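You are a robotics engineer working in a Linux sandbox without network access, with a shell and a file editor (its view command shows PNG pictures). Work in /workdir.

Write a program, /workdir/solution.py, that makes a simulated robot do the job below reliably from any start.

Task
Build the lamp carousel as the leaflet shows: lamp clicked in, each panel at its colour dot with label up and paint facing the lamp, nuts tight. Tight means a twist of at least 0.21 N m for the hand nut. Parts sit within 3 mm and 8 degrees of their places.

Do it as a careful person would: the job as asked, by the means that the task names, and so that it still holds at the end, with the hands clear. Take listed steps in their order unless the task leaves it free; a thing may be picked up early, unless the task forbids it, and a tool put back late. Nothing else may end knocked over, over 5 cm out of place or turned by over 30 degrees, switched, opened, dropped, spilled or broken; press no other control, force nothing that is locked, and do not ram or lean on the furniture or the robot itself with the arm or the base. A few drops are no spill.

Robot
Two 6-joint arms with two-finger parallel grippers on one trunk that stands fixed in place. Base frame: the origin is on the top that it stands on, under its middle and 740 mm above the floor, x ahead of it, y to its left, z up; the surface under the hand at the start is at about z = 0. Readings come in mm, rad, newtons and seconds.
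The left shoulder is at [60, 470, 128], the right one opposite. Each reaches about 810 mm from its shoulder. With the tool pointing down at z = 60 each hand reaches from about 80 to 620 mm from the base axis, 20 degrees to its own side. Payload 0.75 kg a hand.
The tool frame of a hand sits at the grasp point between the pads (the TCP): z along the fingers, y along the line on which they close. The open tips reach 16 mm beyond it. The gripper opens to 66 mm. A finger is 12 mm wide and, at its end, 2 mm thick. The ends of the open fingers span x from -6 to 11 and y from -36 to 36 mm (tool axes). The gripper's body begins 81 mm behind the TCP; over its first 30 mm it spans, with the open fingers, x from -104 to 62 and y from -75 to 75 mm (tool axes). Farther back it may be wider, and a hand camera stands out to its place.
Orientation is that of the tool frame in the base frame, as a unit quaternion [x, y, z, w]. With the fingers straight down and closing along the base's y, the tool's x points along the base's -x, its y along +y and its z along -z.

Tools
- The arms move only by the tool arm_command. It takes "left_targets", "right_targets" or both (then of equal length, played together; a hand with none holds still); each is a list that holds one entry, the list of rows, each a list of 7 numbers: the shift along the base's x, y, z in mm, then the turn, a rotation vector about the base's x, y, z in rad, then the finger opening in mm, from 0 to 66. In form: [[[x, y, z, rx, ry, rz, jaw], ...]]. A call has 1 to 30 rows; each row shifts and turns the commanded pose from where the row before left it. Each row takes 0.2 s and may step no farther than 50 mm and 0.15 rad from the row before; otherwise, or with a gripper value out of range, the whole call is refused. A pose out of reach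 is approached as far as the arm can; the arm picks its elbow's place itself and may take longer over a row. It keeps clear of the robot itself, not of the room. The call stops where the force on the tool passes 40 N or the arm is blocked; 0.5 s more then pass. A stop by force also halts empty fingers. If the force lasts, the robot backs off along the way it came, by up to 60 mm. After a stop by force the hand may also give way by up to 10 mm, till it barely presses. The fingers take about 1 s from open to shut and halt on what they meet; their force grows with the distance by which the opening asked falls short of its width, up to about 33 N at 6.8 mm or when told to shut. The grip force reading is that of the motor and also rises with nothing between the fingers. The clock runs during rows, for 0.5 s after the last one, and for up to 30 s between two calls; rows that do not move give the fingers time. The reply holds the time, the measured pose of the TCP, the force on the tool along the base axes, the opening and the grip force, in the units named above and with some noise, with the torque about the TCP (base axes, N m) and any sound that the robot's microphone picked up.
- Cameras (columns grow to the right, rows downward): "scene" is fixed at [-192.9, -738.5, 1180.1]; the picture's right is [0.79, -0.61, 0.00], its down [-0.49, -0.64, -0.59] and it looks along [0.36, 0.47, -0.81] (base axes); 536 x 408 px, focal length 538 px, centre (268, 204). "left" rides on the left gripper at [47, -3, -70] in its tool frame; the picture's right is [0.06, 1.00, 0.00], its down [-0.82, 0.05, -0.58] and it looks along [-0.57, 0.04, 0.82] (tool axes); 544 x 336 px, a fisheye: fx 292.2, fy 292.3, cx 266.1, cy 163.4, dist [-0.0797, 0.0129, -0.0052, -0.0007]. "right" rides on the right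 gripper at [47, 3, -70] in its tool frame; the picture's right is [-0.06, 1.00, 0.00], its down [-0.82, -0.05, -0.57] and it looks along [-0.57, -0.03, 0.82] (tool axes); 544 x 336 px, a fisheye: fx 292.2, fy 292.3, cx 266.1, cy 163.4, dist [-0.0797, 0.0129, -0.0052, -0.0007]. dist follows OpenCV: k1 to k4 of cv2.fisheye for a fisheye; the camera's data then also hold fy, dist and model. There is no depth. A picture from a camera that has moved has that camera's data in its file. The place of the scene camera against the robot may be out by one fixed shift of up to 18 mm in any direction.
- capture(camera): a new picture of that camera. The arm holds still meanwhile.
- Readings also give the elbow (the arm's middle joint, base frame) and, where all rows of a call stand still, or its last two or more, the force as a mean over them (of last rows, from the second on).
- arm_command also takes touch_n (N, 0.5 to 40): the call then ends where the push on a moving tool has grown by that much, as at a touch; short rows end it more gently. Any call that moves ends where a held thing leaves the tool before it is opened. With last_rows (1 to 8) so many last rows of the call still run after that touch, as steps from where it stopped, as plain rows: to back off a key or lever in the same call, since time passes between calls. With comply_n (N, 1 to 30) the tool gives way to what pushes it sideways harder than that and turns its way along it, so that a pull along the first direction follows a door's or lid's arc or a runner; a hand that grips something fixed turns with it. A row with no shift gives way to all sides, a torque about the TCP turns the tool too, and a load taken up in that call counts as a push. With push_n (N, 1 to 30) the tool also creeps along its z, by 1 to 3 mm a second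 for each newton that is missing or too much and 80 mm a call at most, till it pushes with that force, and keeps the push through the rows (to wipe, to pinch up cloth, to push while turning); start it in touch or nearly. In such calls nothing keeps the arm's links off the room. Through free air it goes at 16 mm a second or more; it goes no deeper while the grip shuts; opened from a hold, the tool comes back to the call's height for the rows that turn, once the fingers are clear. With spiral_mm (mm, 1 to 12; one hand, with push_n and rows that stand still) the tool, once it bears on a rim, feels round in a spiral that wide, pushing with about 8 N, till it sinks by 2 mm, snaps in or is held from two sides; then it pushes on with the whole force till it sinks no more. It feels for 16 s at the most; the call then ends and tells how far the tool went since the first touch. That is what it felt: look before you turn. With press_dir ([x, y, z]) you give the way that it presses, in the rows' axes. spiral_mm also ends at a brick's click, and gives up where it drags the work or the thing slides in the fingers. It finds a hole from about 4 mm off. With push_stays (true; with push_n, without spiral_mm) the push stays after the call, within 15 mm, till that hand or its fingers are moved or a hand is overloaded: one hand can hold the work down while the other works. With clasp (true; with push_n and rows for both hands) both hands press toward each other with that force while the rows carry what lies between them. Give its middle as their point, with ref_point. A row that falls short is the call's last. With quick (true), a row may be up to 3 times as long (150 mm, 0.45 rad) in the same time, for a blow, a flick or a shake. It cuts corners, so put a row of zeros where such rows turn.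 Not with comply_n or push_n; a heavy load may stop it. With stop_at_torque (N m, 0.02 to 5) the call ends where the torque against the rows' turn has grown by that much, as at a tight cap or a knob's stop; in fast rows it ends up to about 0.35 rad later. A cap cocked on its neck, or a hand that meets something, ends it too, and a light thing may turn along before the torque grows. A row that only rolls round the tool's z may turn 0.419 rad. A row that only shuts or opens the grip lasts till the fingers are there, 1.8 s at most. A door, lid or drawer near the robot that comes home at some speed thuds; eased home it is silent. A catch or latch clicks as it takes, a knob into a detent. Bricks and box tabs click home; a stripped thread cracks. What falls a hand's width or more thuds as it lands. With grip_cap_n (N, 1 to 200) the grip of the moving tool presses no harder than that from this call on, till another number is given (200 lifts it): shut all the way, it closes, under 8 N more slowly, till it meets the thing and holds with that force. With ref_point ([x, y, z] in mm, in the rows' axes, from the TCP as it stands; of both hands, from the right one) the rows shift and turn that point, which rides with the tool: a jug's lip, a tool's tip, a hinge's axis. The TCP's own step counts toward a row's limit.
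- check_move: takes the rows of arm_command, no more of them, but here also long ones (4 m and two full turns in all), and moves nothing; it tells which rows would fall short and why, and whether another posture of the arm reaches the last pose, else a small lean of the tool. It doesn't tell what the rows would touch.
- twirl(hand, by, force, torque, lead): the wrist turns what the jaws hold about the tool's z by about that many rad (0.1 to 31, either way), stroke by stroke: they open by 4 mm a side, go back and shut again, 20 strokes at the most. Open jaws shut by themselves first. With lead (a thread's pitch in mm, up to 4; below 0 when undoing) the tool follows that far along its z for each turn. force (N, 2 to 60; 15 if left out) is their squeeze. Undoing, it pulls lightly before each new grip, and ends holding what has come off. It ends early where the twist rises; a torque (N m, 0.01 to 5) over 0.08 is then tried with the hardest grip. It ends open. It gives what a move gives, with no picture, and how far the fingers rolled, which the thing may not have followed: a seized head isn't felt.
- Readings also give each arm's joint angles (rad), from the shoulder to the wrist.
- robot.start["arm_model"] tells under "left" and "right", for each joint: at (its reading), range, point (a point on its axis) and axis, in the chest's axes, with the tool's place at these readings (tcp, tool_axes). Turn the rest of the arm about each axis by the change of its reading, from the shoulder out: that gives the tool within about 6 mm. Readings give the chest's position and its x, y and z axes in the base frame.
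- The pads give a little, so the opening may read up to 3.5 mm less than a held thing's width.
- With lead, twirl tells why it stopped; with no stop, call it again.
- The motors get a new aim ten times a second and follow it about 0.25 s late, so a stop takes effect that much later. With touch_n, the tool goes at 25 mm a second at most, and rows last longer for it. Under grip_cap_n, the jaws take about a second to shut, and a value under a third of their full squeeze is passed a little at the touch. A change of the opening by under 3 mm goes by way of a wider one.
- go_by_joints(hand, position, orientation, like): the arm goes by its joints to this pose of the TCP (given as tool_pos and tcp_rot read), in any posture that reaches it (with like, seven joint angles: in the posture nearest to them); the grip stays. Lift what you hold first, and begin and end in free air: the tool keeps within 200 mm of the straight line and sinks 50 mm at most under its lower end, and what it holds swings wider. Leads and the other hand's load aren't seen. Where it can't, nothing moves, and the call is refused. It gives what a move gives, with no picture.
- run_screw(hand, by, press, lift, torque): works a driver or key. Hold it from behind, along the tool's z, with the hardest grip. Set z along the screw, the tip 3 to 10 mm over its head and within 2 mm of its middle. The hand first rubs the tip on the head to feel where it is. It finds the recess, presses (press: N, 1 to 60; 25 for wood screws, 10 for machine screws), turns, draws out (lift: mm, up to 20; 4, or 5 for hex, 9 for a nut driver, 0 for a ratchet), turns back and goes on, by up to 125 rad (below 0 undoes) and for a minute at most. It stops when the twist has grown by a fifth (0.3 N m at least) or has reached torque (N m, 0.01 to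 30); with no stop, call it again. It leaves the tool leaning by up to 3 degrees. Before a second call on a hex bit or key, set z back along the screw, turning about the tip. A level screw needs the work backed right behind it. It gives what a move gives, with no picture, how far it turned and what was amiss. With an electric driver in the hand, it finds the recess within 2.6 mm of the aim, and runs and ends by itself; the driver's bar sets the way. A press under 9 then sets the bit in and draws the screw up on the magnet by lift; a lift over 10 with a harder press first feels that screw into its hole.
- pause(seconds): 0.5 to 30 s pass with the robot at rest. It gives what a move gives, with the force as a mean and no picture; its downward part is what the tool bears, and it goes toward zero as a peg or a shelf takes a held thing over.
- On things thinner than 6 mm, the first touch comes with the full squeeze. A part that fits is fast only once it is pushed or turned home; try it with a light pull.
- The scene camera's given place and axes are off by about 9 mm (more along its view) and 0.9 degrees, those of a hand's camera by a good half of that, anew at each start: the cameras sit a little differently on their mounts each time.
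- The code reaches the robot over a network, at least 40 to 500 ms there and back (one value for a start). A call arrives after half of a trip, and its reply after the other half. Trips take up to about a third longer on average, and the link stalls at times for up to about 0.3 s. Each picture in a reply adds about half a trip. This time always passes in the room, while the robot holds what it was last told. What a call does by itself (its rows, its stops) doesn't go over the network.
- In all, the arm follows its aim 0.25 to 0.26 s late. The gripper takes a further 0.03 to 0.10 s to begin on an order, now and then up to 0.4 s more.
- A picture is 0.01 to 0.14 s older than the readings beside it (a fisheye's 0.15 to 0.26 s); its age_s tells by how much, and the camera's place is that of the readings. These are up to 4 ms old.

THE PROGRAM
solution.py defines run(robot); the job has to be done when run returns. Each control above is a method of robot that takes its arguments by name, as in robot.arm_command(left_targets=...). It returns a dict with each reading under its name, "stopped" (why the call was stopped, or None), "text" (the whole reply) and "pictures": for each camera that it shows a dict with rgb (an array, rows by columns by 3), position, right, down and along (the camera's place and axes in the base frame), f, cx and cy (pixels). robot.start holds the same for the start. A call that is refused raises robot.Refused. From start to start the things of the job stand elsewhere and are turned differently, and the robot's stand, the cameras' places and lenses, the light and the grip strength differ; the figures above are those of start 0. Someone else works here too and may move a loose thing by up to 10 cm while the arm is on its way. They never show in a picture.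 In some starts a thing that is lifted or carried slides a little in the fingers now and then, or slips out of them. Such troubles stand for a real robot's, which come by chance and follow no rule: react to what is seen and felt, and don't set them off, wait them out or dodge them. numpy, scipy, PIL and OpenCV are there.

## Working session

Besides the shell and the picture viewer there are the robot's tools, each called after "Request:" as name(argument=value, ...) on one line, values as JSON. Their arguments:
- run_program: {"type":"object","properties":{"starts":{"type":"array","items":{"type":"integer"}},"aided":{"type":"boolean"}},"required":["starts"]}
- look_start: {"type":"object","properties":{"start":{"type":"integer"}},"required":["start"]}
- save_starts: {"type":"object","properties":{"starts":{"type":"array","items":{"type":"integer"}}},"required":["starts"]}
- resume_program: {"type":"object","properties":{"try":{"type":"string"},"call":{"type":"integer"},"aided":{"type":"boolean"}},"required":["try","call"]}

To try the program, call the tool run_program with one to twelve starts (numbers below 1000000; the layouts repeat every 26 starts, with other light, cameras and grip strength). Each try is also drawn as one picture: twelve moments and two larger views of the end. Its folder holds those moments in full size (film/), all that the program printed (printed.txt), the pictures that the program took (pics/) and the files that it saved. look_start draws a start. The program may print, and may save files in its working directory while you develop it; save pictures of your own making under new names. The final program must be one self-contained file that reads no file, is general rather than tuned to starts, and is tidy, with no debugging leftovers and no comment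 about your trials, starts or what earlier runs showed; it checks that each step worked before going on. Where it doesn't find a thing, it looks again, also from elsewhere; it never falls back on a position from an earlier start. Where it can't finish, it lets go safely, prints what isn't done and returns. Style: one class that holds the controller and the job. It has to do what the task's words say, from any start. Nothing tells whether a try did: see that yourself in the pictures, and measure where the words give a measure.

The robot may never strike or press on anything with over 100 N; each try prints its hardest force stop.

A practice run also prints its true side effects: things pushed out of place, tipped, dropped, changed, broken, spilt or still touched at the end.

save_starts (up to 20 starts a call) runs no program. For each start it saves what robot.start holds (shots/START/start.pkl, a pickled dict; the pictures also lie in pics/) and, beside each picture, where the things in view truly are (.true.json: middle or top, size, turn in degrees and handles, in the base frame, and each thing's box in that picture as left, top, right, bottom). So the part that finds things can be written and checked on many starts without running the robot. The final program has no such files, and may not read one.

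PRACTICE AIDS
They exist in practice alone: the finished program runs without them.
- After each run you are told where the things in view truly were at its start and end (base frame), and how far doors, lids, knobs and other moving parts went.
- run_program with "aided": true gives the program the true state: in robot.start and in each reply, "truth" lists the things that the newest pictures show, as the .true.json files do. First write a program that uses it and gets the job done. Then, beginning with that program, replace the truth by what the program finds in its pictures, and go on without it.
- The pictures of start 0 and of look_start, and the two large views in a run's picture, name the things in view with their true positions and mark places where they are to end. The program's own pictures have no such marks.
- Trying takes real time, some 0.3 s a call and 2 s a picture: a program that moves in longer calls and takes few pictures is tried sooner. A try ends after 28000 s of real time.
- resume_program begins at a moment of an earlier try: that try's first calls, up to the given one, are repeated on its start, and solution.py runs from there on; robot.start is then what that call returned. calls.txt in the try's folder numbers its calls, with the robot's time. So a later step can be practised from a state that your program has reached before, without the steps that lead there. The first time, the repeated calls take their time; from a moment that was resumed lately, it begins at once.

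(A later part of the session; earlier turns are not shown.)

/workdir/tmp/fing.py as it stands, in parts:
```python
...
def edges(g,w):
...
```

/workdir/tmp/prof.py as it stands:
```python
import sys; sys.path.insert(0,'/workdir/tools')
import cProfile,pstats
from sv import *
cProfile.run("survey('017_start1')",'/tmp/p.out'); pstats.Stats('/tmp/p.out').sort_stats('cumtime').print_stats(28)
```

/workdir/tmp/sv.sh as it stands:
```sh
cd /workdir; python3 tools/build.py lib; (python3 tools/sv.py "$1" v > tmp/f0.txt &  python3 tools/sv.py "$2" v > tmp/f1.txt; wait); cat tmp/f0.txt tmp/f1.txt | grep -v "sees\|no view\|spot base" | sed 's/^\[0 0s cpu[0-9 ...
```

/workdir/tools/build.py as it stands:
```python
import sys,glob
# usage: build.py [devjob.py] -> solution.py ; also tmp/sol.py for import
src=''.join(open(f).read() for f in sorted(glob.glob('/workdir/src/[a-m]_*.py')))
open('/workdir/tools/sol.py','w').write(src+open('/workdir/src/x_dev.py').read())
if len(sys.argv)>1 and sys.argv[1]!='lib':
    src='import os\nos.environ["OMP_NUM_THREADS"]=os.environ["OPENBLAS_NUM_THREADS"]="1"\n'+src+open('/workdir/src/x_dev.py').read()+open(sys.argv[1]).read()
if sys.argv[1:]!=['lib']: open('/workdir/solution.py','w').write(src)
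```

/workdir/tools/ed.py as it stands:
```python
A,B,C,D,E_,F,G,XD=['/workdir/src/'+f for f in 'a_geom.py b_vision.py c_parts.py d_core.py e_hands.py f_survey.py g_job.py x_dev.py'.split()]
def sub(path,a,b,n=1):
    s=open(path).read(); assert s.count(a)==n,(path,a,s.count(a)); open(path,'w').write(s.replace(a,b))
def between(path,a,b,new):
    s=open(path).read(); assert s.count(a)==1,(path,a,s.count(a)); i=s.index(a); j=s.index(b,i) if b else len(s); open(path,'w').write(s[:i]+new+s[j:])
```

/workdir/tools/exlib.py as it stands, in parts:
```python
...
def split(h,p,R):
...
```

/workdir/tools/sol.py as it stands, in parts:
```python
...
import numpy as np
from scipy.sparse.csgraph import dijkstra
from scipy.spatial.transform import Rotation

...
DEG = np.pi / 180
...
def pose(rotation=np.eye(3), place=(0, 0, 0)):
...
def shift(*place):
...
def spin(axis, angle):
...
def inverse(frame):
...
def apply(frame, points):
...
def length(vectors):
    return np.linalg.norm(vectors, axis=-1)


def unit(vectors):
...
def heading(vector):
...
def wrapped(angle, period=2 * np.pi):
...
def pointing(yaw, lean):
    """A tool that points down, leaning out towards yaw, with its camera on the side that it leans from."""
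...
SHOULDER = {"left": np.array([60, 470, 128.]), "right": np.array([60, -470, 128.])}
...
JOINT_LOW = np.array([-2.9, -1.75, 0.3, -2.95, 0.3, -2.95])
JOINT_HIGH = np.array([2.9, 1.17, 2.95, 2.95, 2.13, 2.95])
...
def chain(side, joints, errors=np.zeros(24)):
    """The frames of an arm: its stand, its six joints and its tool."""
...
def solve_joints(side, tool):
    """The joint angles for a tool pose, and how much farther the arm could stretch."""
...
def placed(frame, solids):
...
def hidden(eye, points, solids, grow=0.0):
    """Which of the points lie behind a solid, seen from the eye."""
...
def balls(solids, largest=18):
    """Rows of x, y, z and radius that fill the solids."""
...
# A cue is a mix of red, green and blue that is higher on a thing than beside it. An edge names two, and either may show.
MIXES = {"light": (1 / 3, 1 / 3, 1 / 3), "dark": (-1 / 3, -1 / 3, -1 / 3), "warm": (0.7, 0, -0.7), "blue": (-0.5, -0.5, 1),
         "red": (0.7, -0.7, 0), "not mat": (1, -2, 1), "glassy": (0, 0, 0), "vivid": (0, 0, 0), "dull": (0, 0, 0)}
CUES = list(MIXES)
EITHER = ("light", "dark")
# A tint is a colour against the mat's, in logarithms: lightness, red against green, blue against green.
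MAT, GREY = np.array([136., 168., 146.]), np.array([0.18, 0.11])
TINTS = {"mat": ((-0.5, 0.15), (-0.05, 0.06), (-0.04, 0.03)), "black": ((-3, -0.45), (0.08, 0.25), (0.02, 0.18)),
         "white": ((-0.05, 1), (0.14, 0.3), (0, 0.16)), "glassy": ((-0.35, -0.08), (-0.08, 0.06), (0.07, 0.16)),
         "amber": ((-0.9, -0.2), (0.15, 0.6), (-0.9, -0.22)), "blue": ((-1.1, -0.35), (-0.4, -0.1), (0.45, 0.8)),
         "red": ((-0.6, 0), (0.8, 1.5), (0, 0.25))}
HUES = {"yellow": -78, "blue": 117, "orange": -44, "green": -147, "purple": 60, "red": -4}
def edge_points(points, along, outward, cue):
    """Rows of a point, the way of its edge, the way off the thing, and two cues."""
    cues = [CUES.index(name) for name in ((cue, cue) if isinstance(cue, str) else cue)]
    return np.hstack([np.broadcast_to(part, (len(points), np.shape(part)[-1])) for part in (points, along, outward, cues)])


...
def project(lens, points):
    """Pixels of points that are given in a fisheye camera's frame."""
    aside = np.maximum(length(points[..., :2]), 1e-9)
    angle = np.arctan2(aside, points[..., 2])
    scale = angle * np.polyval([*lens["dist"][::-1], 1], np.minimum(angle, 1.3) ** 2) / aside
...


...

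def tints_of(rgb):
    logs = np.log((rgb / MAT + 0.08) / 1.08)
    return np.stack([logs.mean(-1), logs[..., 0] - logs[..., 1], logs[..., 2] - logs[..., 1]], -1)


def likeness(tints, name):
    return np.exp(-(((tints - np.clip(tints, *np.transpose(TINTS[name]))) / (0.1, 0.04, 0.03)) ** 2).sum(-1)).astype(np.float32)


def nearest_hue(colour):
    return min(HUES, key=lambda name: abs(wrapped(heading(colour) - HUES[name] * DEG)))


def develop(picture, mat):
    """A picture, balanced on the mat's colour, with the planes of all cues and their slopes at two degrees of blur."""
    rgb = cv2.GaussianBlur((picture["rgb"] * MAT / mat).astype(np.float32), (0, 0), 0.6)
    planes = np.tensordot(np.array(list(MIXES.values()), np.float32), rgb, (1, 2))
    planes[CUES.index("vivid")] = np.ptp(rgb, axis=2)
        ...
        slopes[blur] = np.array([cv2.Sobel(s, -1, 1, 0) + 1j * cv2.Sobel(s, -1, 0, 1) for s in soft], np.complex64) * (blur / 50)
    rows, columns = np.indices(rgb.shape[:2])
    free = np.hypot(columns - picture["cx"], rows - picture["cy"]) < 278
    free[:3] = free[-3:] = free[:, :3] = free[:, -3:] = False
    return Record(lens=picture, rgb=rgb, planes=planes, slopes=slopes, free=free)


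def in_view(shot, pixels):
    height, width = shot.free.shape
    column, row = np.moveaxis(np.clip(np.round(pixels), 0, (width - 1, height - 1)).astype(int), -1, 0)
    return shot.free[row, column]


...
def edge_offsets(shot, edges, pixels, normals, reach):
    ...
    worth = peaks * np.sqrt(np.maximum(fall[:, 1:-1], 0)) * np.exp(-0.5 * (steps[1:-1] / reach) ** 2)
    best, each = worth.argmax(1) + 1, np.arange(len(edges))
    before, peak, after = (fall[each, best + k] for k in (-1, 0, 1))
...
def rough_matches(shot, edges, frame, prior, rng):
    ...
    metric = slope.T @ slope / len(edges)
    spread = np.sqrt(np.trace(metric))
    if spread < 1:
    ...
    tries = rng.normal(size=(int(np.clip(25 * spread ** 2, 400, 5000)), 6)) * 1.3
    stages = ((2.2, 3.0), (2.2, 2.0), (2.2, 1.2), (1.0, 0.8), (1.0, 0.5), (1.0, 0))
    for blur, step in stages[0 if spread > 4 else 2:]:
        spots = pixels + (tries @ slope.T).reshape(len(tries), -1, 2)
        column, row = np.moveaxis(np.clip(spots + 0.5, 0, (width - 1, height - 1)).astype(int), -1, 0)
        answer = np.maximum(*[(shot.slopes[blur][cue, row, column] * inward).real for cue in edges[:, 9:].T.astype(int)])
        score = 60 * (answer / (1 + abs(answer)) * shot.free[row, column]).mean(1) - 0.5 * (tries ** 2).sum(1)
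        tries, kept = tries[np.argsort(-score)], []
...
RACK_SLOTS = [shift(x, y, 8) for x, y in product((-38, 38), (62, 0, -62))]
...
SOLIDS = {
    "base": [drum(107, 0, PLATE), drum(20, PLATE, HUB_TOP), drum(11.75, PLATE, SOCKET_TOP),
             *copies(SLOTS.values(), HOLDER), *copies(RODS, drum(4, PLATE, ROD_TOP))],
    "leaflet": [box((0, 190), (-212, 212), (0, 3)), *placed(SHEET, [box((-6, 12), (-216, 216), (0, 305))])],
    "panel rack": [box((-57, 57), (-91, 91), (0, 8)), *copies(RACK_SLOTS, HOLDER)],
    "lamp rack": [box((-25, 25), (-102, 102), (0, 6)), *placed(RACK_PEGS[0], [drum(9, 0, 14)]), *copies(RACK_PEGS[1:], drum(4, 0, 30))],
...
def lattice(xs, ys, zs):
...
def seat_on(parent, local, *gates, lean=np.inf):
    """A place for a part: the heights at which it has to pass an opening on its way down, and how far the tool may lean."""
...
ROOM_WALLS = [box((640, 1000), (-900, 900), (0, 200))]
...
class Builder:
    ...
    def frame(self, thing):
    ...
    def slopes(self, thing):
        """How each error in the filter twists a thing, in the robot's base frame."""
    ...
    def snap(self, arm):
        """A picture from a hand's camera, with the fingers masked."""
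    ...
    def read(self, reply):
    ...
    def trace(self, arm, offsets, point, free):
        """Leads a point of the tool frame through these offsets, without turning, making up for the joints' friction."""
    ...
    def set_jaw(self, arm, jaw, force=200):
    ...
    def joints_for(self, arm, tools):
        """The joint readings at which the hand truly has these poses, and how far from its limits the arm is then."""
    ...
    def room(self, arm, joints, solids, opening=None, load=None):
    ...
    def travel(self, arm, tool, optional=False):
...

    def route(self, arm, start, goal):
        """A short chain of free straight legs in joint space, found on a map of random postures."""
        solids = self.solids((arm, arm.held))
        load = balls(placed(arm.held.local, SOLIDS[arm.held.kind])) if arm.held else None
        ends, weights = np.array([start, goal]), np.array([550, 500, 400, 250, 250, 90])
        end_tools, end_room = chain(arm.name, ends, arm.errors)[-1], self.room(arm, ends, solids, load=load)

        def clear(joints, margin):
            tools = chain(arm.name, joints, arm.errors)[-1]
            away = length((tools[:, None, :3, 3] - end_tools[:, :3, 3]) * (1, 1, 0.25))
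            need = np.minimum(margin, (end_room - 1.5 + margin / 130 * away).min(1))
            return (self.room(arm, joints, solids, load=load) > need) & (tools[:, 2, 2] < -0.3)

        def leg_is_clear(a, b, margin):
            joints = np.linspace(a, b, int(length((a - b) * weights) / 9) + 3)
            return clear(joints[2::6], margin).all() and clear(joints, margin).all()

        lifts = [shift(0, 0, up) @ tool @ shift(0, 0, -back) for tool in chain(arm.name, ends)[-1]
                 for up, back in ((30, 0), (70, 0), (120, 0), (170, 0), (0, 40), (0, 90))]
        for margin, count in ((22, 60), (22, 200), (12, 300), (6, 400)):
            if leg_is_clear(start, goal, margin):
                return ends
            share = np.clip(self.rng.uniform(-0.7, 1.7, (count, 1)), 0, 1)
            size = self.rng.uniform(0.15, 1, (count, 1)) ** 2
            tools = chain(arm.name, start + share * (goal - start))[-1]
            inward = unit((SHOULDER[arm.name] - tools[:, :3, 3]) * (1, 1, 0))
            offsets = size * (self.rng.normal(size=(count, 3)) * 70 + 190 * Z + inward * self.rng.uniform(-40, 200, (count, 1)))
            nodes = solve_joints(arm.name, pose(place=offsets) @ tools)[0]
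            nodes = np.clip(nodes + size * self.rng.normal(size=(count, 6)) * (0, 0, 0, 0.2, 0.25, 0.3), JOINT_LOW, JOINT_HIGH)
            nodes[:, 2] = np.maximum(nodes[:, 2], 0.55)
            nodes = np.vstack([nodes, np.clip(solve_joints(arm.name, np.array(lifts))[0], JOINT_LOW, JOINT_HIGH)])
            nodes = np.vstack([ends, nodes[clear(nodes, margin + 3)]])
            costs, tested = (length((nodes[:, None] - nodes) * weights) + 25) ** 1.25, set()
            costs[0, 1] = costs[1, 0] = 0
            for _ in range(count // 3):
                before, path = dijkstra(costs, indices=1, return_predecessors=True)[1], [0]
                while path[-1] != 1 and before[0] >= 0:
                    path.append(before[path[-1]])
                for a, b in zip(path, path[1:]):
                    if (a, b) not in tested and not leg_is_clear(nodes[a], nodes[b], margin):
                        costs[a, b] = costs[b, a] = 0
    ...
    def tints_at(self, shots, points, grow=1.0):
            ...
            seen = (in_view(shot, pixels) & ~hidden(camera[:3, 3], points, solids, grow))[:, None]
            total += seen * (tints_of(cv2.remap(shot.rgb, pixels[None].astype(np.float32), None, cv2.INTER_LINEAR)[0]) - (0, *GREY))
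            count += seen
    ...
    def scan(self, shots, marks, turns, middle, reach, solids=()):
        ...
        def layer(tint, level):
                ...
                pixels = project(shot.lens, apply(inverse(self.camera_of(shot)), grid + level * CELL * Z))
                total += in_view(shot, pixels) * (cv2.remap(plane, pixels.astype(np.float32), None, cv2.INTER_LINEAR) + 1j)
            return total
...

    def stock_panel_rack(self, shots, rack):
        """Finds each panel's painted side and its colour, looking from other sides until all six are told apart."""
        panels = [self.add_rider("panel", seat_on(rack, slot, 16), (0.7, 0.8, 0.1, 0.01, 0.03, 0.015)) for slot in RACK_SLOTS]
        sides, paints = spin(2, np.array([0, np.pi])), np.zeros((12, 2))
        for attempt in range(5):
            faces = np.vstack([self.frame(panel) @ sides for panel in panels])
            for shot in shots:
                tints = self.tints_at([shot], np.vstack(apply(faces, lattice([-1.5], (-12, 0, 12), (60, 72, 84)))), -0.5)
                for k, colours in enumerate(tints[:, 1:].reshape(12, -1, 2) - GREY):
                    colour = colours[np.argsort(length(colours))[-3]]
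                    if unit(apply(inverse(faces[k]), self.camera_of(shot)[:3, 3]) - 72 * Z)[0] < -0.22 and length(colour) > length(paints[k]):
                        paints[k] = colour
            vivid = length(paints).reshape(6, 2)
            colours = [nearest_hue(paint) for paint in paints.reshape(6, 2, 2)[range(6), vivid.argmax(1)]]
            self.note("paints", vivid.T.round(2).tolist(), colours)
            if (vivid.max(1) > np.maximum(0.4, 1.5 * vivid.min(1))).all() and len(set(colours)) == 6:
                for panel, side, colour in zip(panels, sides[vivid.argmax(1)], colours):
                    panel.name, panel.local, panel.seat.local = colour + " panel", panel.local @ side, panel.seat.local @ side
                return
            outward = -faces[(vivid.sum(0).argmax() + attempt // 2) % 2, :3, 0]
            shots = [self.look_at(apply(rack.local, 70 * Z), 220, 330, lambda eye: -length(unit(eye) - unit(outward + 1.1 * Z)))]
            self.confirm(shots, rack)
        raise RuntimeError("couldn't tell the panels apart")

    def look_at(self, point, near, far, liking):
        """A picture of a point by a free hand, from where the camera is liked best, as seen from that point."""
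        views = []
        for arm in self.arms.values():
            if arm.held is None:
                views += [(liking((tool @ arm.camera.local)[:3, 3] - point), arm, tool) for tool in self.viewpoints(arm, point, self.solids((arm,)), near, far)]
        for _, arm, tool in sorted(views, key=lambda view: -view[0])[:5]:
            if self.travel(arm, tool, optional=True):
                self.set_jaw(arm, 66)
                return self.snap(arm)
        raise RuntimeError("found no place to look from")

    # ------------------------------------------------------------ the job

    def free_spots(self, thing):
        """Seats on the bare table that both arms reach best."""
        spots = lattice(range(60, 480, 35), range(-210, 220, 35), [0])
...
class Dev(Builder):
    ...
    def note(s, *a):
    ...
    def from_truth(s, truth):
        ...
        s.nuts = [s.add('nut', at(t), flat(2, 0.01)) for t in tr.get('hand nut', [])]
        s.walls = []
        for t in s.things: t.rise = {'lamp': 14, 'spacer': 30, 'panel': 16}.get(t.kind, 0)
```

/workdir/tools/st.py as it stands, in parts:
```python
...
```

```bash
cd /workdir; cp -r src bak/src_2; cat > /tmp/e.py <<'E'
from ed import *
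between(B,'MIXES = {','EITHER =','''CUES = {"light": lambda r, g, b: (r + g + b) / 3, "dark": lambda r, g, b: -(r + g + b) / 3, "warm": lambda r, g, b: 0.7 * (r - b),
        "blue": lambda r, g, b: b - (r + g) / 2, "red": lambda r, g, b: 0.7 * (r - g), "not mat": lambda r, g, b: r - 2 * g + b,
        "glassy": lambda r, g, b: -6 * np.hypot(r - g + 25, b - g - 22), "vivid": lambda *rgb: np.ptp(rgb, 0),
        "dull": lambda *rgb: -np.ptp(rgb, 0)}
''')
sub(B,'cues = [CUES.index(name) for','cues = [list(CUES).index(name) for')
between(B,'def tints_of(rgb):','def nearest_hue','''def tints_of(rgb):
    red, green, blue = (np.log((rgb[..., k] / float(MAT[k]) + 0.08) / 1.08) for k in range(3))
    return np.array([(red + green + blue) / 3, red - green, blue - green])


def likeness(tints, name):
    return np.exp(-sum(((tint - np.clip(tint, *limits)) / soft) ** 2 for tint, limits, soft in zip(tints, TINTS[name], (0.1, 0.04, 0.03))))


''')
between(B,'def develop(','    rows, columns = np.indices','''def develop(picture, mat):
    """A picture, balanced on the mat's colour, and the part of it that is of use."""
    rgb = cv2.GaussianBlur((picture["rgb"] * MAT / mat).astype(np.float32), (0, 0), 0.6)
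''')
sub(B,'''    return Record(lens=picture, rgb=rgb, planes=planes, slopes=slopes, free=free)
''','''    return Record(lens=picture, rgb=rgb, free=free)


def sample(image, pixels):
    return cv2.remap(image, pixels.astype(np.float32), None, cv2.INTER_LINEAR, borderMode=cv2.BORDER_REPLICATE)


def gradient(plane, blur):
    soft = cv2.GaussianBlur(plane, (0, 0), blur) * (blur / 50)
    return np.dstack([cv2.Sobel(soft, -1, 1, 0), cv2.Sobel(soft, -1, 0, 1)]).view(np.complex64)[..., 0]
''')
between(B,'''    height, width = shot.free.shape
    falls = []''','    peaks = ','''    colours = sum(sample(shot.rgb, spots + aside * normals[:, None, ::-1] * (1, -1)) for aside in (-1, 0, 1)) / 3
    profiles, each = np.array([cue(*cv2.split(colours)) for cue in CUES.values()]), np.arange(len(edges))
    profiles = profiles[edges[:, 9:].T.astype(int), each]
    fall, steps = (profiles[..., :-2] - profiles[..., 2:]).max(0), steps[1:-1]
''')
sub(B,'best, each = worth.argmax(1) + 1, np.arange(len(edges))','best = worth.argmax(1) + 1')
between(B,'''    spread = np.sqrt(np.trace(metric))''','    stages =','''    blur_size = np.sqrt(np.trace(metric))
    if blur_size < 1:
        return [np.zeros(6)]
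    height, width = shot.free.shape
    used, cues = np.unique(edges[:, 9:].T.astype(int), return_inverse=True)
    planes = [list(CUES.values())[cue](*cv2.split(shot.rgb)) for cue in used]
    gradients = {blur: np.array([gradient(plane, blur) for plane in planes]) for blur in (2.2, 1.0)}
    inward = -(normals[:, 0] - 1j * normals[:, 1]).astype(np.complex64)
    tries = rng.normal(size=(int(np.clip(25 * blur_size ** 2, 400, 5000)), 6)) * 1.3
''')
s=open(B).read().replace('blur_size','scatter').replace('if spread > 4','if scatter > 4'); open(B,'w').write(s)
sub(B,'''        spots = pixels + (tries @ slope.T).reshape(len(tries), -1, 2)
        column, row = np.moveaxis(np.clip(spots + 0.5, 0, (width - 1, height - 1)).astype(int), -1, 0)
        answer = np.maximum(*[(shot.slopes[blur][cue, row, column] * inward).real for cue in edges[:, 9:].T.astype(int)])
''','''        column, row = (np.clip(pixels[:, k] + 0.5 + tries @ slope[k::2].T, 0, size - 1).astype(int) for k, size in enumerate((width, height)))
        answer = np.maximum(*[(gradients[blur][cue, row, column] * inward).real for cue in cues.reshape(2, -1)])
''')
sub(B,'''    aside = np.maximum(length(points[..., :2]), 1e-9)
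''','''    aside = np.maximum(np.hypot(points[..., 0], points[..., 1]), 1e-9)
''')
sub(B,'''    height, width = shot.free.shape
    column, row = np.moveaxis(np.clip(np.round(pixels), 0, (width - 1, height - 1)).astype(int), -1, 0)
    return shot.free[row, column]''','''    column, row = (np.clip(pixels[..., k] + 0.5, 0, size - 1).astype(int) for k, size in enumerate(shot.free.shape[::-1]))
    return shot.free[row, column]''')
sub(A,'return np.linalg.norm(vectors, axis=-1)','return np.sqrt(np.einsum("...i,...i", vectors, vectors))')
sub(F,'(tints_of(cv2.remap(shot.rgb, pixels[None].astype(np.float32), None, cv2.INTER_LINEAR)[0]) - (0, *GREY))','(tints_of(sample(shot.rgb, pixels[None])[0]).T - (0, *GREY))')
sub(F,'(cv2.remap(plane, pixels.astype(np.float32), None, cv2.INTER_LINEAR) + 1j)','(sample(plane, pixels) + 1j)')
E
PYTHONPATH=tools python3 /tmp/e.py; python3 tools/build.py lib; sed -i 's/print_stats(28)/print_stats(22)/' tmp/prof.py; /usr/bin/time -v python3 tmp/prof.py 2>&1 | grep -v "^\s*[A-Z].*: [0-9]*$\|^$" | cut -c1-250; grep -n "planes\|slopes\[" tools/*.py | grep -v sol.py | head
```

```text
bash: line 214: /usr/bin/time: No such file or directory
```

```bash
cd /workdir; sed -n 243,258p runs/019_start34/dev.txt | cut -c1-200; grep -B6 MISHAP runs/019_start41/dev.txt | cut -c1-200; grep "spot\|dots" runs/019_start40/dev.txt | cut -c1-100 | tail -13;  sed -n 135,152p runs/019_start40/dev.txt | cut -c1-170; ls runs/019_start40/ov
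```

```text
[93 287s cpu94]   l sees left n104 sh0.79 sur0.3 [-0. -0. -0.] [ 0. -0. -0.] sg [0.1 0.1 0.2] [0.1 0.1 0.1]
[93 287s cpu94]   l sees panel rack n72 sh1.00 sur3.4 [-0.3  1.6  0.6] [0.1 0.1 0.1] sg [1.1 1.1 0.8] [0.2 0.2 0.2]
[93 287s cpu94]   l sees orange panel n116 sh0.93 sur2.1 [-0.2  0.1 -0.1] [-0.4 -2.  -0.1] sg [0.8 0.9 0.7] [0.6 1.7 0.9]
[94 293s cpu94] travel l [290. 227. 171.] q [-0.85  0.01  1.75  0.08  1.52 -2.81] miss [-0.4  0.8 -0.5] [-0.4  0.  -0.1] 
[95 293s cpu94]   l sees left n104 sh0.79 sur0.1 [-0. -0. -0.] [ 0.  0. -0.] sg [0.1 0.1 0.2] [0.1 0.1 0.1]
[95 293s cpu94]   l sees panel rack n63 sh1.00 sur1.2 [-0.1  0.5  0. ] [-0.   0.1 -0. ] sg [0.5 0.6 0.7] [0.2 0.2 0.1]
[95 293s cpu94]   l sees orange panel n116 sh0.82 sur5.8 [ 0.1 -0.6  0.2] [-0.2 -0.1  0.4] sg [0.4 0.8 0.6] [0.3 0.1 0.2]
[96 297s cpu94] slide l [  0.6   3.3 -22.9] miss [-0.4  1.1  0.6]
[97 299s cpu94] slide l [  0.3   0.9 -15.5] miss [-0.4 -0.5 -0.6]
[98 301s cpu94] slide l [ 0.4  1.5 -6.3] miss [-0.3  0.   0.3]
[99 303s cpu94] jaw l 0.0 -> 1.9 33.0
[100 305s cpu94] slide l [ 0.  0. 28.] miss [-0.2  0.8  0.8]
[101 305s cpu95]   l sees orange panel n101 sh0.83 sur1.5 [-0.4  1.5  0.1] [0.8 0.2 0.4] sg [1.3 1.7 1. ] [0.8 0.6 0.6]
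[101 305s cpu102] MISHAP the left arm has no free way
[103 325s cpu102] travel l [230. 430. 330.] q [-0.4  -0.51  1.71  0.17  2.03  1.18] miss [ 0.1 -0.6 -0.4] [-0.1 -0.3 -0. ] 
[105 332s cpu102] travel l [120. 300. 330.] q [-1.13 -0.48  1.69 -0.07  2.03 -0.86] miss [-2.1  0.6  0.2] [-0.2  0.   0.3] 
[92 262s cpu80] slide l [ 1.2  2.7 -7.8] miss [-1.1 -0.8  0.1]
[93 264s cpu80] slide l [ 1.1  0.8 -0.1] miss [0.  0.2 0.1]
[94 266s cpu80] jaw l 0.0 -> 1.8 31.9
[95 268s cpu80] slide l [ 0.  0. 28.] miss [ 0.4 -1.7  0.8]
[96 268s cpu81]   l sees red panel n55 sh0.67 sur0.5 [-0.1  0.6  0.4] [0.  0.1 0. ] sg [1.3 1.8 1. ] [0.8 0.6 0.6]
[96 268s cpu81]   l sees red panel n55 sh0.71 sur2.2 [ 1.4 -2.2  1.5] [-0.6 -0.4 -0.8] sg [1.3 1.8 1. ] [0.8 0.6 0.6]
[96 268s cpu89] MISHAP the left arm has no free way
--
[201 564s cpu119] slide l [-4.9  0.4 34.6] miss [0.8 0.3 2.1]
[202 564s cpu119]   r sees base n192 sh0.71 sur0.5 [ 0.1 -0.   0. ] [-0.  0. -0.] sg [0.2 0.2 0.2] [0.1 0.1 0.1]
[202 564s cpu119]   r sees green panel n13 sh0.98 sur1.2 [-0.1  0.  -0. ] [ 0.   1.3 -0.1] sg [0.6 0.6 0.6] [0.6 1.1 0.9]
[202 564s cpu119] left [True] [-0.1   0.    0.    0.    1.25 -0.08]
[202 564s cpu119] TRUE green panel [([356.0, 12.0, 76.0], -8.0, 0)] est [353.1  12.9  16. ]
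[202 564s cpu119] === purple panel left merit 0.786 lean 8 final
[202 564s cpu128] MISHAP the right arm has no free way
[22 64s cpu49] spot base 0.74 [283. -63.   0.] 0
[22 64s cpu49] dots [3.8 0.  0.  0.2 0.3 0. ]
[22 64s cpu51] spot leaflet 0.87 [ 458. -146.    0.] -2
[22 64s cpu52] spot ring 0.89 [434. 222.  14.] 0
[22 64s cpu53] spot ring stand 0.71 [435. 222.   0.] 57
[22 64s cpu54] spot panel rack 0.8 [178. 202.   0.] 27
[22 64s cpu56] spot lamp rack 0.71 [ 386. -298.    0.] 6
[22 64s cpu58] spot wide tube 0.78 [ 470. -442.    0.] 0
[22 64s cpu59] spot narrow tube 0.76 [ 254. -498.    0.] 0
[22 64s cpu60] spot lid 0.94 [ 178. -294.    0.] 0
[22 64s cpu60] spot nut 0.91 [  98. -166.    0.] 0
[22 64s cpu61] spot nut 0.89 [ 106. -306.    0.] 0
[22 64s cpu62] spot nut 0.89 [ 286. -266.    0.] 0
[22 64s cpu63] paints [[0.0, 0.0, 0.0, 0.0, 0.0, 0.0], [0.14, 0.03, 0.21, 0.21, 0.2, 0.2]] ['green', 'yellow', 'green', 'green', 'green', 'green']
[23 100s cpu63] travel l [278. 244. 205.] q [-0.71 -0.1   1.77 -0.14  1.52  2.12] miss [0.8 0.2 0.8] [0. 0. 0.] 
[24 101s cpu63] jaw l 66.0 -> 65.9 0.0
[25 101s cpu64]   l sees panel rack n53 sh0.97 sur1.3 [-1.  -0.9 -0.1] [-0.1  0.   0.1] sg [1.2 1.4 1. ] [0.2 0.2 0.2]
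[25 101s cpu64] paints [[0.0, 0.0, 0.0, 0.0, 0.0, 0.0], [0.17, 0.08, 0.21, 0.21, 0.2, 0.2]] ['green', 'red', 'green', 'green', 'green', 'green']
[26 106s cpu64] travel l [295. 294. 246.] q [-0.62 -0.21  1.75 -0.03  1.59  2.05] miss [-0.2 -0.7  0.1] [-0.1 -0.2 -0.1] 
[27 108s cpu64] jaw l 66.0 -> 65.9 0.1
[28 108s cpu64]   l sees panel rack n55 sh0.98 sur0.3 [ 0.2 -0.1 -0.4] [-0.  -0.1 -0. ] sg [0.9 0.9 0.9] [0.2 0.2 0.2]
[28 108s cpu64] paints [[0.0, 0.0, 0.0, 0.0, 0.0, 0.0], [0.17, 0.09, 0.21, 0.22, 0.2, 0.2]] ['green', 'red', 'green', 'green', 'green', 'green']
[30 120s cpu64] travel l [ 75. 120. 181.] q [-1.65  0.05  1.7   0.22  1.48 -2.02] miss [ 0.9 -1.   0.5] [ 0.1  0.  -0. ] 
[31 122s cpu64] jaw l 66.0 -> 65.9 0.0
[32 122s cpu65]   l sees panel rack n54 sh0.94 sur1.3 [0.4 1.5 0.5] [0.1 0.  0.1] sg [1.4 1.5 1.1] [0.2 0.2 0.2]
[32 122s cpu65] paints [[0.0, 0.81, 0.69, 0.44, 0.92, 1.0], [0.17, 0.09, 0.21, 0.22, 0.2, 0.2]] ['green', 'green', 'blue', 'purple', 'red', 'orange']
[34 134s cpu65] travel l [290. 266. 218.] q [-0.53 -0.06  1.72 -0.3   1.66  2.18] miss [-0.5 -1.   0.6] [ 0.1  0.2 -0.1] 
[35 136s cpu65] jaw l 66.0 -> 65.9 0.1
[36 136s cpu65]   l sees panel rack n52 sh0.96 sur0.5 [-0.6 -0.5  0.1] [-0.1  0.1 -0. ] sg [1.2 1.3 1. ] [0.2 0.2 0.2]
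[36 136s cpu65] paints [[0.0, 0.81, 0.69, 0.44, 0.92, 1.0], [0.17, 0.12, 0.21, 0.22, 0.2, 0.2]] ['green', 'green', 'blue', 'purple', 'red', 'orange']
[38 148s cpu65] travel l [ 83. 128. 241.] q [-1.66  0.03  1.53  0.27  1.71 -2.05] miss [0.4 0.1 0.3] [0. 0. 0.] 
0000.jpg
0006.jpg
0008.jpg
0010.jpg
0012.jpg
0015.jpg
0017.jpg
0019.jpg
0021.jpg
0025.jpg
0028.jpg
0032.jpg
0036.jpg
0040.jpg
```

```bash
cd /workdir; sed -i 's/print_stats(22)/print_stats(16)/' tmp/prof.py; echo "import resource; print('MB',resource.getrusage(0).ru_maxrss/1000)" >> tmp/prof.py; python3 tmp/prof.py 2>&1 | grep -v "^$" | cut -c1-250
cat > tmp/a.py <<'E'
import sys; sys.path.insert(0,'/workdir/tools')
from st import *
Dev.quiet=True
for run,n in (('019_start34',101),('019_start41',96),('019_start41',202)):
    b,s=load(run,n)
    for arm in b.arms.values():
        solids=b.solids((arm,arm.held)); load_=balls(placed(arm.held.local, SOLIDS[arm.held.kind])) if arm.held else None
        print(run,arm.name,'q',arm.joints,'tcp',b.frame(arm)[:3,3].round(),'z',b.frame(arm)[:3,2],'room',b.room(arm,arm.joints,solids,load=load_),b.room(arm,arm.joints,solids))
    if n!=202:
        arm=b.left; seat=b.move.seat; thing=arm.held
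        tool=b.frame(seat.parent) @ shift(0,0,29) @ seat.local @ inverse(thing.local)
        g,m=b.joints_for(arm,tool); solids=b.solids((arm,arm.held)); load_=balls(placed(arm.held.local, SOLIDS[arm.held.kind]))
        print(' goal',g,m,b.room(arm,g,solids,load=load_),tool[:3,3],tool[:3,2])
        for u in np.linspace(0,1,11):
            q=arm.joints+(g-arm.joints)*u; T=chain('left',q,arm.errors)[-1]; print('   ',T[:3,3].round(),T[2,2].round(2),b.room(arm,q,solids,load=load_).round())
E
python3 tmp/a.py
```

```text
017_start1 look_at cpu16 base 1/-0, leaflet[466. -94.]0, ring 1/-1, ring stand[466. 263.]45, panel rack[201. 277.]141, lamp rack[ 352. -278.]2, wide t 1, narrow 2, lid 2, nut 2/8, nut?[  86. -181.], nut?[ 187. -332.], lamp 1, spacer 1, spacer 1, spac
Mon Dec 21 23:05:03 2026    /tmp/p.out
         1827725 function calls (1743357 primitive calls) in 15.072 seconds
   Ordered by: cumulative time
   List reduced from 517 to 16 due to restriction <16>
   ncalls  tottime  percall  cumtime  percall filename:lineno(function)
        1    0.000    0.000   15.104   15.104 {built-in method builtins.exec}
        1    0.000    0.000   15.104   15.104 <string>:1(<module>)
        1    0.002    0.002   15.104   15.104 /workdir/tools/sv.py:6(survey)
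        1    0.000    0.000   15.063   15.063 /workdir/tools/sol.py:1419(survey)
       10    0.000    0.000   11.909    1.191 /workdir/tools/sol.py:1373(find)
       18    0.026    0.001    7.394    0.411 /workdir/tools/sol.py:1337(spot)
       18    0.411    0.023    7.350    0.408 /workdir/tools/sol.py:1309(scan)
       90    0.001    0.000    7.026    0.078 /workdir/tools/sol.py:827(see)
       90    0.008    0.000    6.221    0.069 /workdir/tools/sol.py:1673(match)
       11    0.001    0.000    5.877    0.534 /workdir/tools/sol.py:1369(confirm)
       90    0.021    0.000    5.687    0.063 /workdir/tools/sol.py:811(match)
     1542    1.066    0.001    5.678    0.004 {built-in method builtins.sum}
    25037    0.171    0.000    4.269    0.000 /workdir/tools/sol.py:1331(<genexpr>)
       59    0.411    0.007    4.098    0.069 /workdir/tools/sol.py:1318(layer)
     3139    2.286    0.001    2.578    0.001 /workdir/tools/sol.py:323(project)
      197    0.112    0.001    2.305    0.012 /workdir/tools/sol.py:443(fine_match)
MB 153.832
019_start34 left q [-0.84  0.02  1.81  0.09  1.47 -2.8 ] tcp [290. 235. 155.] z [-0.01  0.15 -0.99] room 12.812817944017514 30.0
019_start34 right q [ 0.49 -0.46  1.81 -0.02  1.79  0.01] tcp [ 248. -371.  289.] z [ 0.  0. -1.] room 30.0 30.0
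 goal [-1.33  0.62  0.87  0.04  1.56 -0.34] 30.150702039559746 13.00005993840788 [191.71 -57.72 163.14] [ 0.06 -0.11 -0.99]
    [290. 235. 155.] -0.99 13.0
    [293. 203. 160.] -0.99 18.0
    [293. 172. 163.] -0.99 25.0
    [290. 140. 166.] -1.0 30.0
    [285. 109. 168.] -1.0 30.0
    [276.  78. 169.] -1.0 14.0
    [264.  48. 170.] -1.0 -1.0
    [250.  20. 169.] -1.0 27.0
    [233.  -8. 168.] -1.0 18.0
    [214. -34. 166.] -0.99 22.0
    [192. -58. 163.] -0.99 13.0
019_start41 left q [-1.    0.2   1.62  0.28  1.63 -2.56] tcp [290. 204. 155.] z [ 0.08  0.4  -0.92] room 10.513027953477517 25.581009322514166
019_start41 right q [ 0.51 -0.45  1.8  -0.04  1.78  0.01] tcp [ 250. -372.  290.] z [-0. -0. -1.] room 30.0 30.0
 goal [-1.21  0.67  0.84  0.01  1.23 -0.06] 26.730144488840892 13.000039116007752 [ 273.07 -101.73  163.  ] [ 0.15 -0.37 -0.92]
    [290. 204. 155.] -0.92 11.0
    [295. 172. 153.] -0.94 -2.0
    [298. 140. 151.] -0.96 -3.0
    [301. 108. 151.] -0.98 3.0
    [301.  76. 150.] -0.99 30.0
    [300.  45. 151.] -0.99 21.0
    [298.  14. 152.] -0.99 8.0
    [294. -17. 154.] -0.98 3.0
    [288. -46. 156.] -0.96 8.0
    [281. -74. 159.] -0.94 1.0
    [ 273. -102.  163.] -0.92 13.0
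019_start41 left q [-1.06  0.63  0.83  0.12  1.61 -0.96] tcp [340.  14. 172.] z [ 0.14 -0.01 -0.99] room 18.091836695065247 18.091836695065247
019_start41 right q [ 1.54  0.68  1.1  -0.72  1.55  1.87] tcp [206.  22. 114.] z [ 0.63 -0.17 -0.76] room 23.050077130156964 23.050077130156964
```

```bash
cd /workdir; cat > /tmp/e.py <<'E'
from ed import *
between(D,'    def route(self, arm, start, goal):',None,'''    def route(self, arm, start, goal):
        """A chain of free straight legs in joint space, found by growing a tree of legs from each end."""
        solids = self.solids((arm, arm.held))
        load = balls(placed(arm.held.local, SOLIDS[arm.held.kind])) if arm.held else None
        ends, weights = np.array([start, goal]), np.array([550, 500, 400, 250, 250, 90])
        end_tools, end_room = chain(arm.name, ends, arm.errors)[-1], self.room(arm, ends, solids, load=load)

        def free_share(a, b):
            """How much of a leg keeps the margin, which is narrower near the ends."""
            shares = np.linspace(0, 1, int(length((a - b) * weights) / 9) + 3)[1:]
            for part in np.array_split(shares, 1 + len(shares) // 16):
                joints = a + part[:, None] * (b - a)
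                tools = chain(arm.name, joints, arm.errors)[-1]
                away = length((tools[:, None, :3, 3] - end_tools[:, :3, 3]) * (1, 1, 0.15))
                need = np.minimum(margin, (end_room - 1.5 + margin / 130 * away).min(1))
                clear = (self.room(arm, joints, solids, load=load) > need) & (tools[:, 2, 2] < -0.3)
                if not clear.all():
                    return max(part[clear.argmin()] - 2 * shares[0], 0)
            return 1

        def grow(tree, target):
            path = min(tree, key=lambda each: length((each[-1] - target) * weights))
            share = free_share(path[-1], target)
            if share > 0:
                path = path + [path[-1] + share * (target - path[-1])]
                tree.append(path)
            return path, share

        def shortened(path):
            for k in range(len(path) - 2, 0, -1):
                if free_share(path[k - 1], path[k + 1]) == 1:
                    del path[k]
            return path

        for margin, count in ((22, 80), (12, 160), (6, 400)):
            if free_share(start, goal) == 1:
                return ends
            trees = [[start]], [[goal]]
            for k, target in enumerate(self.waypoints(arm, ends, count)):
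                path = grow(trees[k % 2], target)[0]
                rest, share = grow(trees[1 - k % 2], path[-1])
                if share == 1:
                    path = shortened(shortened(path + rest[-2::-1]))
                    return path[::-1] if k % 2 else path
        return None

    def waypoints(self, arm, ends, count):
        """Postures to try on the way: above and behind each of the two ends in turn, then random ones."""
        lifts = [shift(0, 0, up) @ chain(arm.name, ends)[-1] @ shift(0, 0, -back) for up, back in ((30, 0), (70, 0), (120, 0), (0, 60), (170, 0))]
        share, size = np.clip(self.rng.uniform(-0.7, 1.7, (count, 1)), 0, 1), self.rng.uniform(0.2, 1, (count, 1))
        tools = chain(arm.name, ends[0] + share * (ends[1] - ends[0]))[-1]
        inward = unit((SHOULDER[arm.name] - tools[:, :3, 3]) * (1, 1, 0))
        offsets = size * (self.rng.normal(size=(count, 3)) * 70 + 190 * Z + inward * self.rng.uniform(-40, 200, (count, 1)))
        joints = solve_joints(arm.name, np.vstack([*lifts, pose(place=offsets) @ tools]))[0]
        joints[-count:] += size * self.rng.normal(size=(count, 6)) * (0, 0, 0, 0.2, 0.25, 0.3)
        return np.clip(joints, np.maximum(JOINT_LOW, (-9, -9, 0.55, -9, -9, -9)), JOINT_HIGH)
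''')
sub(A,'from scipy.sparse.csgraph import dijkstra\n','')
E
PYTHONPATH=tools python3 /tmp/e.py; cp tools/sol.py /tmp/sol_old.py; python3 tools/build.py lib
cat > tmp/a.py <<'E'
import sys; sys.path.insert(0,'/workdir/tools')
from st import *
import glob
Dev.quiet=True
W=np.array([550, 500, 400, 250, 250, 90])
def tr(b,arm,tool,tag):
    g,m=b.joints_for(arm,tool); t=time.process_time(); p=b.route(arm,arm.joints,g)
    if p is None: print(tag,'NONE',round(time.process_time()-t,1)); return
    p=np.array(p); solids=b.solids((arm,arm.held)); load_=balls(placed(arm.held.local, SOLIDS[arm.held.kind])) if arm.held else None
    q=np.vstack([np.linspace(a,c,20) for a,c in zip(p,p[1:])])
    print(tag,len(p),'len',length(np.diff(p,axis=0)*W).sum().round(),length((p[0]-p[-1])*W).round(),'t',round(time.process_time()-t,1),'room',np.sort(b.room(arm,q,solids,load=load_))[[0,len(q)//4,len(q)//2]].round(),'z',chain(arm.name,p)[-1][:,2,3].round())
for run,n in (('019_start34',101),('019_start41',96),('019_start41',202)):
    b,s=load(run,n)
    for i in range(4):
      if n!=202:
        arm=b.left; seat=b.move.seat; thing=arm.held
        tr(b,arm,b.frame(seat.parent) @ shift(0,0,29) @ seat.local @ inverse(thing.local),run)
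      else: tr(b,b.right,shift(250, -370, 290) @ pointing(0.5, 0),run)
E
python3 tmp/a.py
```

```text
019_start34 4 len 776.0 596.0 t 1.0 room [13. 30. 30.] z [156. 249. 298. 162.]
019_start34 4 len 969.0 596.0 t 3.7 room [13. 29. 30.] z [156. 201. 303. 162.]
019_start34 4 len 800.0 596.0 t 1.4 room [13. 30. 30.] z [156. 201. 274. 162.]
019_start34 4 len 1017.0 596.0 t 1.7 room [13. 30. 30.] z [156. 201. 329. 162.]
019_start41 5 len 977.0 482.0 t 2.8 room [11. 18. 30.] z [153. 188. 306. 249. 159.]
019_start41 6 len 1016.0 482.0 t 1.2 room [10. 11. 27.] z [153. 183. 223. 332. 222. 159.]
019_start41 6 len 1190.0 482.0 t 2.8 room [10. 11. 22.] z [153. 183. 223. 362. 225. 159.]
019_start41 5 len 718.0 482.0 t 2.0 room [11. 20. 28.] z [153. 276. 311. 180. 159.]
019_start41 3 len 1007.0 879.0 t 0.7 room [23. 30. 30.] z [114. 235. 290.]
019_start41 3 len 1045.0 879.0 t 0.8 room [22. 30. 30.] z [114. 204. 290.]
019_start41 3 len 1100.0 879.0 t 0.7 room [23. 30. 30.] z [114. 300. 290.]
019_start41 3 len 1004.0 879.0 t 2.6 room [23. 30. 30.] z [114. 289. 290.]
```

```bash
cd /workdir; cat > /tmp/e.py <<'E'
from ed import *
between(F,'    def stock_panel_rack(',None,'''    def stock_panel_rack(self, shots, rack):
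        """Finds each panel's painted side and its colour, looking from other sides until all six are told apart."""
        panels = [self.add_rider("panel", seat_on(rack, slot, 16), (0.7, 0.8, 0.1, 0.01, 0.03, 0.015)) for slot in RACK_SLOTS]
        sides, paints = spin(2, np.array([0, np.pi])), np.zeros((12, 2))
        for _ in range(6):
            faces = np.vstack([self.frame(panel) @ sides for panel in panels])
            points = apply(faces, lattice([-1.5], (-12, 0, 12), (60, 72, 84)))
            boards = [board for panel in panels for board in placed(self.frame(panel), SOLIDS["panel"])]

            def frontal(eye):
                return -(unit(eye - points[:, 4]) * faces[:, :3, 0]).sum(1)

            def liking(eye):
                return wanted @ (np.clip(frontal(eye), 0, 0.5) * (~hidden(eye, np.vstack(points), boards)).reshape(12, -1).mean(1))

            for shot in shots:
                colours = self.tints_at([shot], np.vstack(points), -0.5)[:, 1:].reshape(12, -1, 2) - GREY
                colours = colours[range(12), np.argsort(length(colours))[:, -3]]
                better = (frontal(self.camera_of(shot)[:3, 3]) > 0.22) & (length(colours) > length(paints))
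                paints[better] = colours[better]
            vivid = length(paints).reshape(6, 2)
            misses = abs(wrapped(heading(paints.reshape(6, 2, 2)[range(6), vivid.argmax(1)])[:, None] - np.array(list(HUES.values())) * DEG))
            names = linear_sum_assignment(misses ** 2)[1]
            told = (vivid.max(1) > np.maximum(0.38, 1.5 * vivid.min(1))) & (misses[range(6), names] < 28 * DEG)
            self.note("paints", vivid.T.round(2).tolist(), names, (misses[range(6), names] / DEG).round())
            if told.all():
                for panel, side, name in zip(panels, sides[vivid.argmax(1)], names):
                    panel.name, panel.local, panel.seat.local = list(HUES)[name] + " panel", panel.local @ side, panel.seat.local @ side
                return
            wanted = np.repeat(~told, 2) * np.where(length(paints) < 0.01, 1, 0.4) * np.tile(self.rng.uniform(0.5, 1, 2), 6)
            shots = [self.look_at(apply(rack.local, 70 * Z), 220, 330, liking)]
            self.confirm(shots, rack)
        raise RuntimeError("couldn't tell the panels apart")

    def look_at(self, point, near, far, liking):
        """A picture of a point by a free hand, from where the camera's place is liked best."""
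        views = [(liking((tool @ arm.camera.local)[:3, 3]), arm, tool) for arm in self.arms.values() if arm.held is None
                 for tool in self.viewpoints(arm, point, self.solids((arm,)), near, far)]
        for _, arm, tool in sorted(views, key=lambda view: -view[0])[:5]:
            if self.travel(arm, tool, optional=True):
                self.set_jaw(arm, 66)
                return self.snap(arm)
        raise RuntimeError("found no place to look from")
''')
between(B,'def nearest_hue','def develop','')
sub(A,'from scipy.spatial.transform','from scipy.optimize import linear_sum_assignment\nfrom scipy.spatial.transform')
between(XD,"        s.walls = []\n",None,'''        s.walls = ROOM_WALLS
        for t in s.things: t.seat = seat_on(t.parent, t.local, {'lamp': 14, 'spacer': 30, 'panel': 16}.get(t.kind, 0))
''')
E
PYTHONPATH=tools python3 /tmp/e.py; python3 tools/build.py lib; bash tmp/sv.sh '019_start[34][04]' '019_start4[13]'; cat tools/layouts.py | head -30; cat tmp/feas.py; python3 - <<'E'
import pickle
for n,name,k,r in pickle.load(open('/workdir/runs/019_start43/log.pkl','rb')):
    if name=='twirl': print(k); print(r['text'][:900])
E
```

```text
holes 25.5 [5.52 3.38 0.98 0.62]
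ends [(0.11461116219833564), (0.6126367022739493)]
paints [[0.0, 0.0, 0.0, 0.17, 0.01, 0.03], [0.97, 1.23, 0.72, 0.53, 0.77, 0.94]] [2 5 4 1 3 0] [ 2. 0. 1. 19. 1. 3.]
 [0. 0.6 0. 0. 1.1 0. ] [0. 0. 0. 0.3 0. 0. ] [0. 0.4 0.2 0. 3.4 0. ] [0. 0.5 0. 0. 0.1 0. ] [0. 0.2 0.1 0. 1.8 0. ] [0. 0. 0.1 0. 1.2 0. ] [0.1 0.3 0.5 0. 4.8 0. ]
 leaflet 0.86 ring 0.85 ring stand 0.65 panel rack 0.77 lamp rack 0.69 wide tube 0.72 narrow tube 0.67 lid 0.81 nut 0.94 nut 0.94 nut 0.91 
019_start41 ok cpu14 base 5/0, leaflet[ 490. -126.]0, ring 4/-0, ring stand[493. 229.]39, panel rack[256. 203.]174, lamp rack[ 337. -355.]14, wide t 5, narrow 5, lid 3, nut 5/1, nut?[ 138. -295.], nut?[ 77. -289.], lamp 5, spacer 5, spacer 5, spacer 5, orange 2/0, red pa 2/0, purple 2/0, blue p 2/0, green 6/0, yellow 2/0
holes 28.5 [6.66 4.42 0.17 0.08]
ends [(0.6441614823840203), (0.11538465904896364)]
paints [[0.0, 0.0, 0.0, 0.65, 1.07, 0.91], [0.14, 0.04, 0.13, 0.2, 0.17, 0.18]] [3 4 0 1 5 2] [ 4. 61. 66. 55. 1. 1.]
 [2. 0. 0.1 0.5 0. 0. ] [0.9 0. 0. 0. 0.2 0. ] [4.9 0. 0.1 0.3 0.3 0. ] [0. 0. 0.3 0. 0. 0.4] [2.8 0.2 0. 0. 0.4 0. ] [0. 0. 0.1 0.1 0. 1.4] [3.7 0. 0. 0.1 0.2 0. ]
 leaflet 0.84 ring 0.9 ring stand 0.69 panel rack 0.76 lamp rack 0.73 wide tube 0.79 narrow tube 0.85 lid 0.93 nut 0.95 nut 0.93 nut 0.93 
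019_start43 look_at cpu26 base 3/1, leaflet[ 470. -110.]-8, ring 5/1, ring stand[475. 294.]45, panel rack[227. 229.]23, lamp rack[ 386. -258.]-3, wide t 2, narrow 1, lid 2, nut 2/3, nut?[ 289. -285.], nut?[ 157. -359.], lamp 4, spacer 4, spacer 4, spacer 3
from st import *
import json
def layout(s):
    st=pickle.load(open(f'/workdir/shots/{s}/start.pkl','rb')); th={}
    for c in ['scene','left','right']:
        for t in json.load(open(f'/workdir/shots/{s}/pics/000_{c}.true.json'))['things']: th[(t['name'],tuple(t['centre']))]=t
    return st,list(th.values())
import sys; sys.path.insert(0,'/workdir/tools')
from layouts import *
Dev.quiet=True
for s in range(int(sys.argv[1]),26,2):
    st,tr=layout(s); b=Dev(Record(start=st))
    try: b.from_truth(tr)
    except KeyError as e: print(s,'missing',e); continue
    for c,p in b.panels.items(): p.name=c+' panel'
    for xy in [(150,-230),(110,-190),(190,-190)][:3-len(b.nuts)]: b.add('nut',shift(*xy,0),np.ones(6))
    for t in b.things: t.seat=seat_on(t.parent,t.local,{'lamp': 14, 'spacer': 30, 'panel': 16}.get(t.kind, 0))
    t0=time.time(); out=[]
    def carry(thing,seat,stops):
        m=b.plan(thing,seat,stops); out.append(thing.name[:3]+f":{m.arm.name[0].upper()}{round(np.arccos(-m.grip[2,2]*.99999)/DEG)}({m.merit:.2f})")
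        thing.parent,thing.local,thing.seat=m.seat.parent,m.seat.local,m.seat
    b.carry=carry; b.survey=lambda:None
    try: b.build()
    except RuntimeError as e: out.append(str(e))
    print(s,f'{time.time()-t0:.0f}s',' '.join(out).replace('(0.','(.'),flush=True)
{'hand': 'left', 'by': 31, 'force': 15, 'torque': 0.28, 'lead': 1.25}
time_s: 623.6
left_tool_pos: [394.3, 38.0, 184.7]
left_tcp_rot: [0.971, -0.237, 0.006, 0.037]
left_contact_force: [-1.2, 1.6, -1.2]
left_mean force: [-1.07, 1.45, -1.1]
left_torque: [-0.03, 0.04, -0.03]
left_width: 0.0
left_gripper_force: 11.3
left_joint angles: [0.894, 0.726, 0.0, 0.604, 0.051, 1.756, -2.717]
left_elbow: [214.1, 281.8, 313.9]
right_tool_pos: [224.1, 13.2, 269.7]
right_tcp_rot: [-0.135, 0.958, 0.042, 0.251]
right_contact_force: [-0.2, -0.1, -0.3]
right_mean force: [0.0, -0.19, 0.04]
right_torque: [0.0, -0.02, 0.0]
right_width: 35.8
right_gripper_force: 0.0
right_joint angles: [1.417, 0.374, 0.0, 1.004, -0.457, 1.525, 1.101]
right_elbow: [85.1, -308.7, 388.5]
chest position: [-0.0, -0.1, 128.1]
chest axes: [[1.0, 0.0, 0.0], [0.0, 1.0, 0.0], [0.0, 0.0, 1.0]]
fingers rolled: 1.047
strokes: 1
stopped: the grip shut on nothingTraceback (most recent call last):
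  File "/workdir/tools/sv.py", line 37, in <module>
    for d in sorted(glob.glob(f'/workdir/runs/{sys.argv[1]}')): survey(d.split('/')[-1],len(sys.argv)>2)
                                                                ~~~~~~^^^^^^^^^^^^^^^^^^^^^^^^^^^^^^^^^^
  File "/workdir/tools/sv.py", line 8, in survey
    L=log(run); fs=sorted(glob.glob(f'/workdir/runs/{run}/st/*.pkl'))[:count]
  File "/workdir/tools/st.py", line 11, in log
    def log(run): return pickle.load(open(f'/workdir/runs/{run}/log.pkl','rb'))
                                     ~~~~^^^^^^^^^^^^^^^^^^^^^^^^^^^^^^^^^^^^^
FileNotFoundError: [Errno 2] No such file or directory: '/workdir/runs/019_start30/log.pkl'
```

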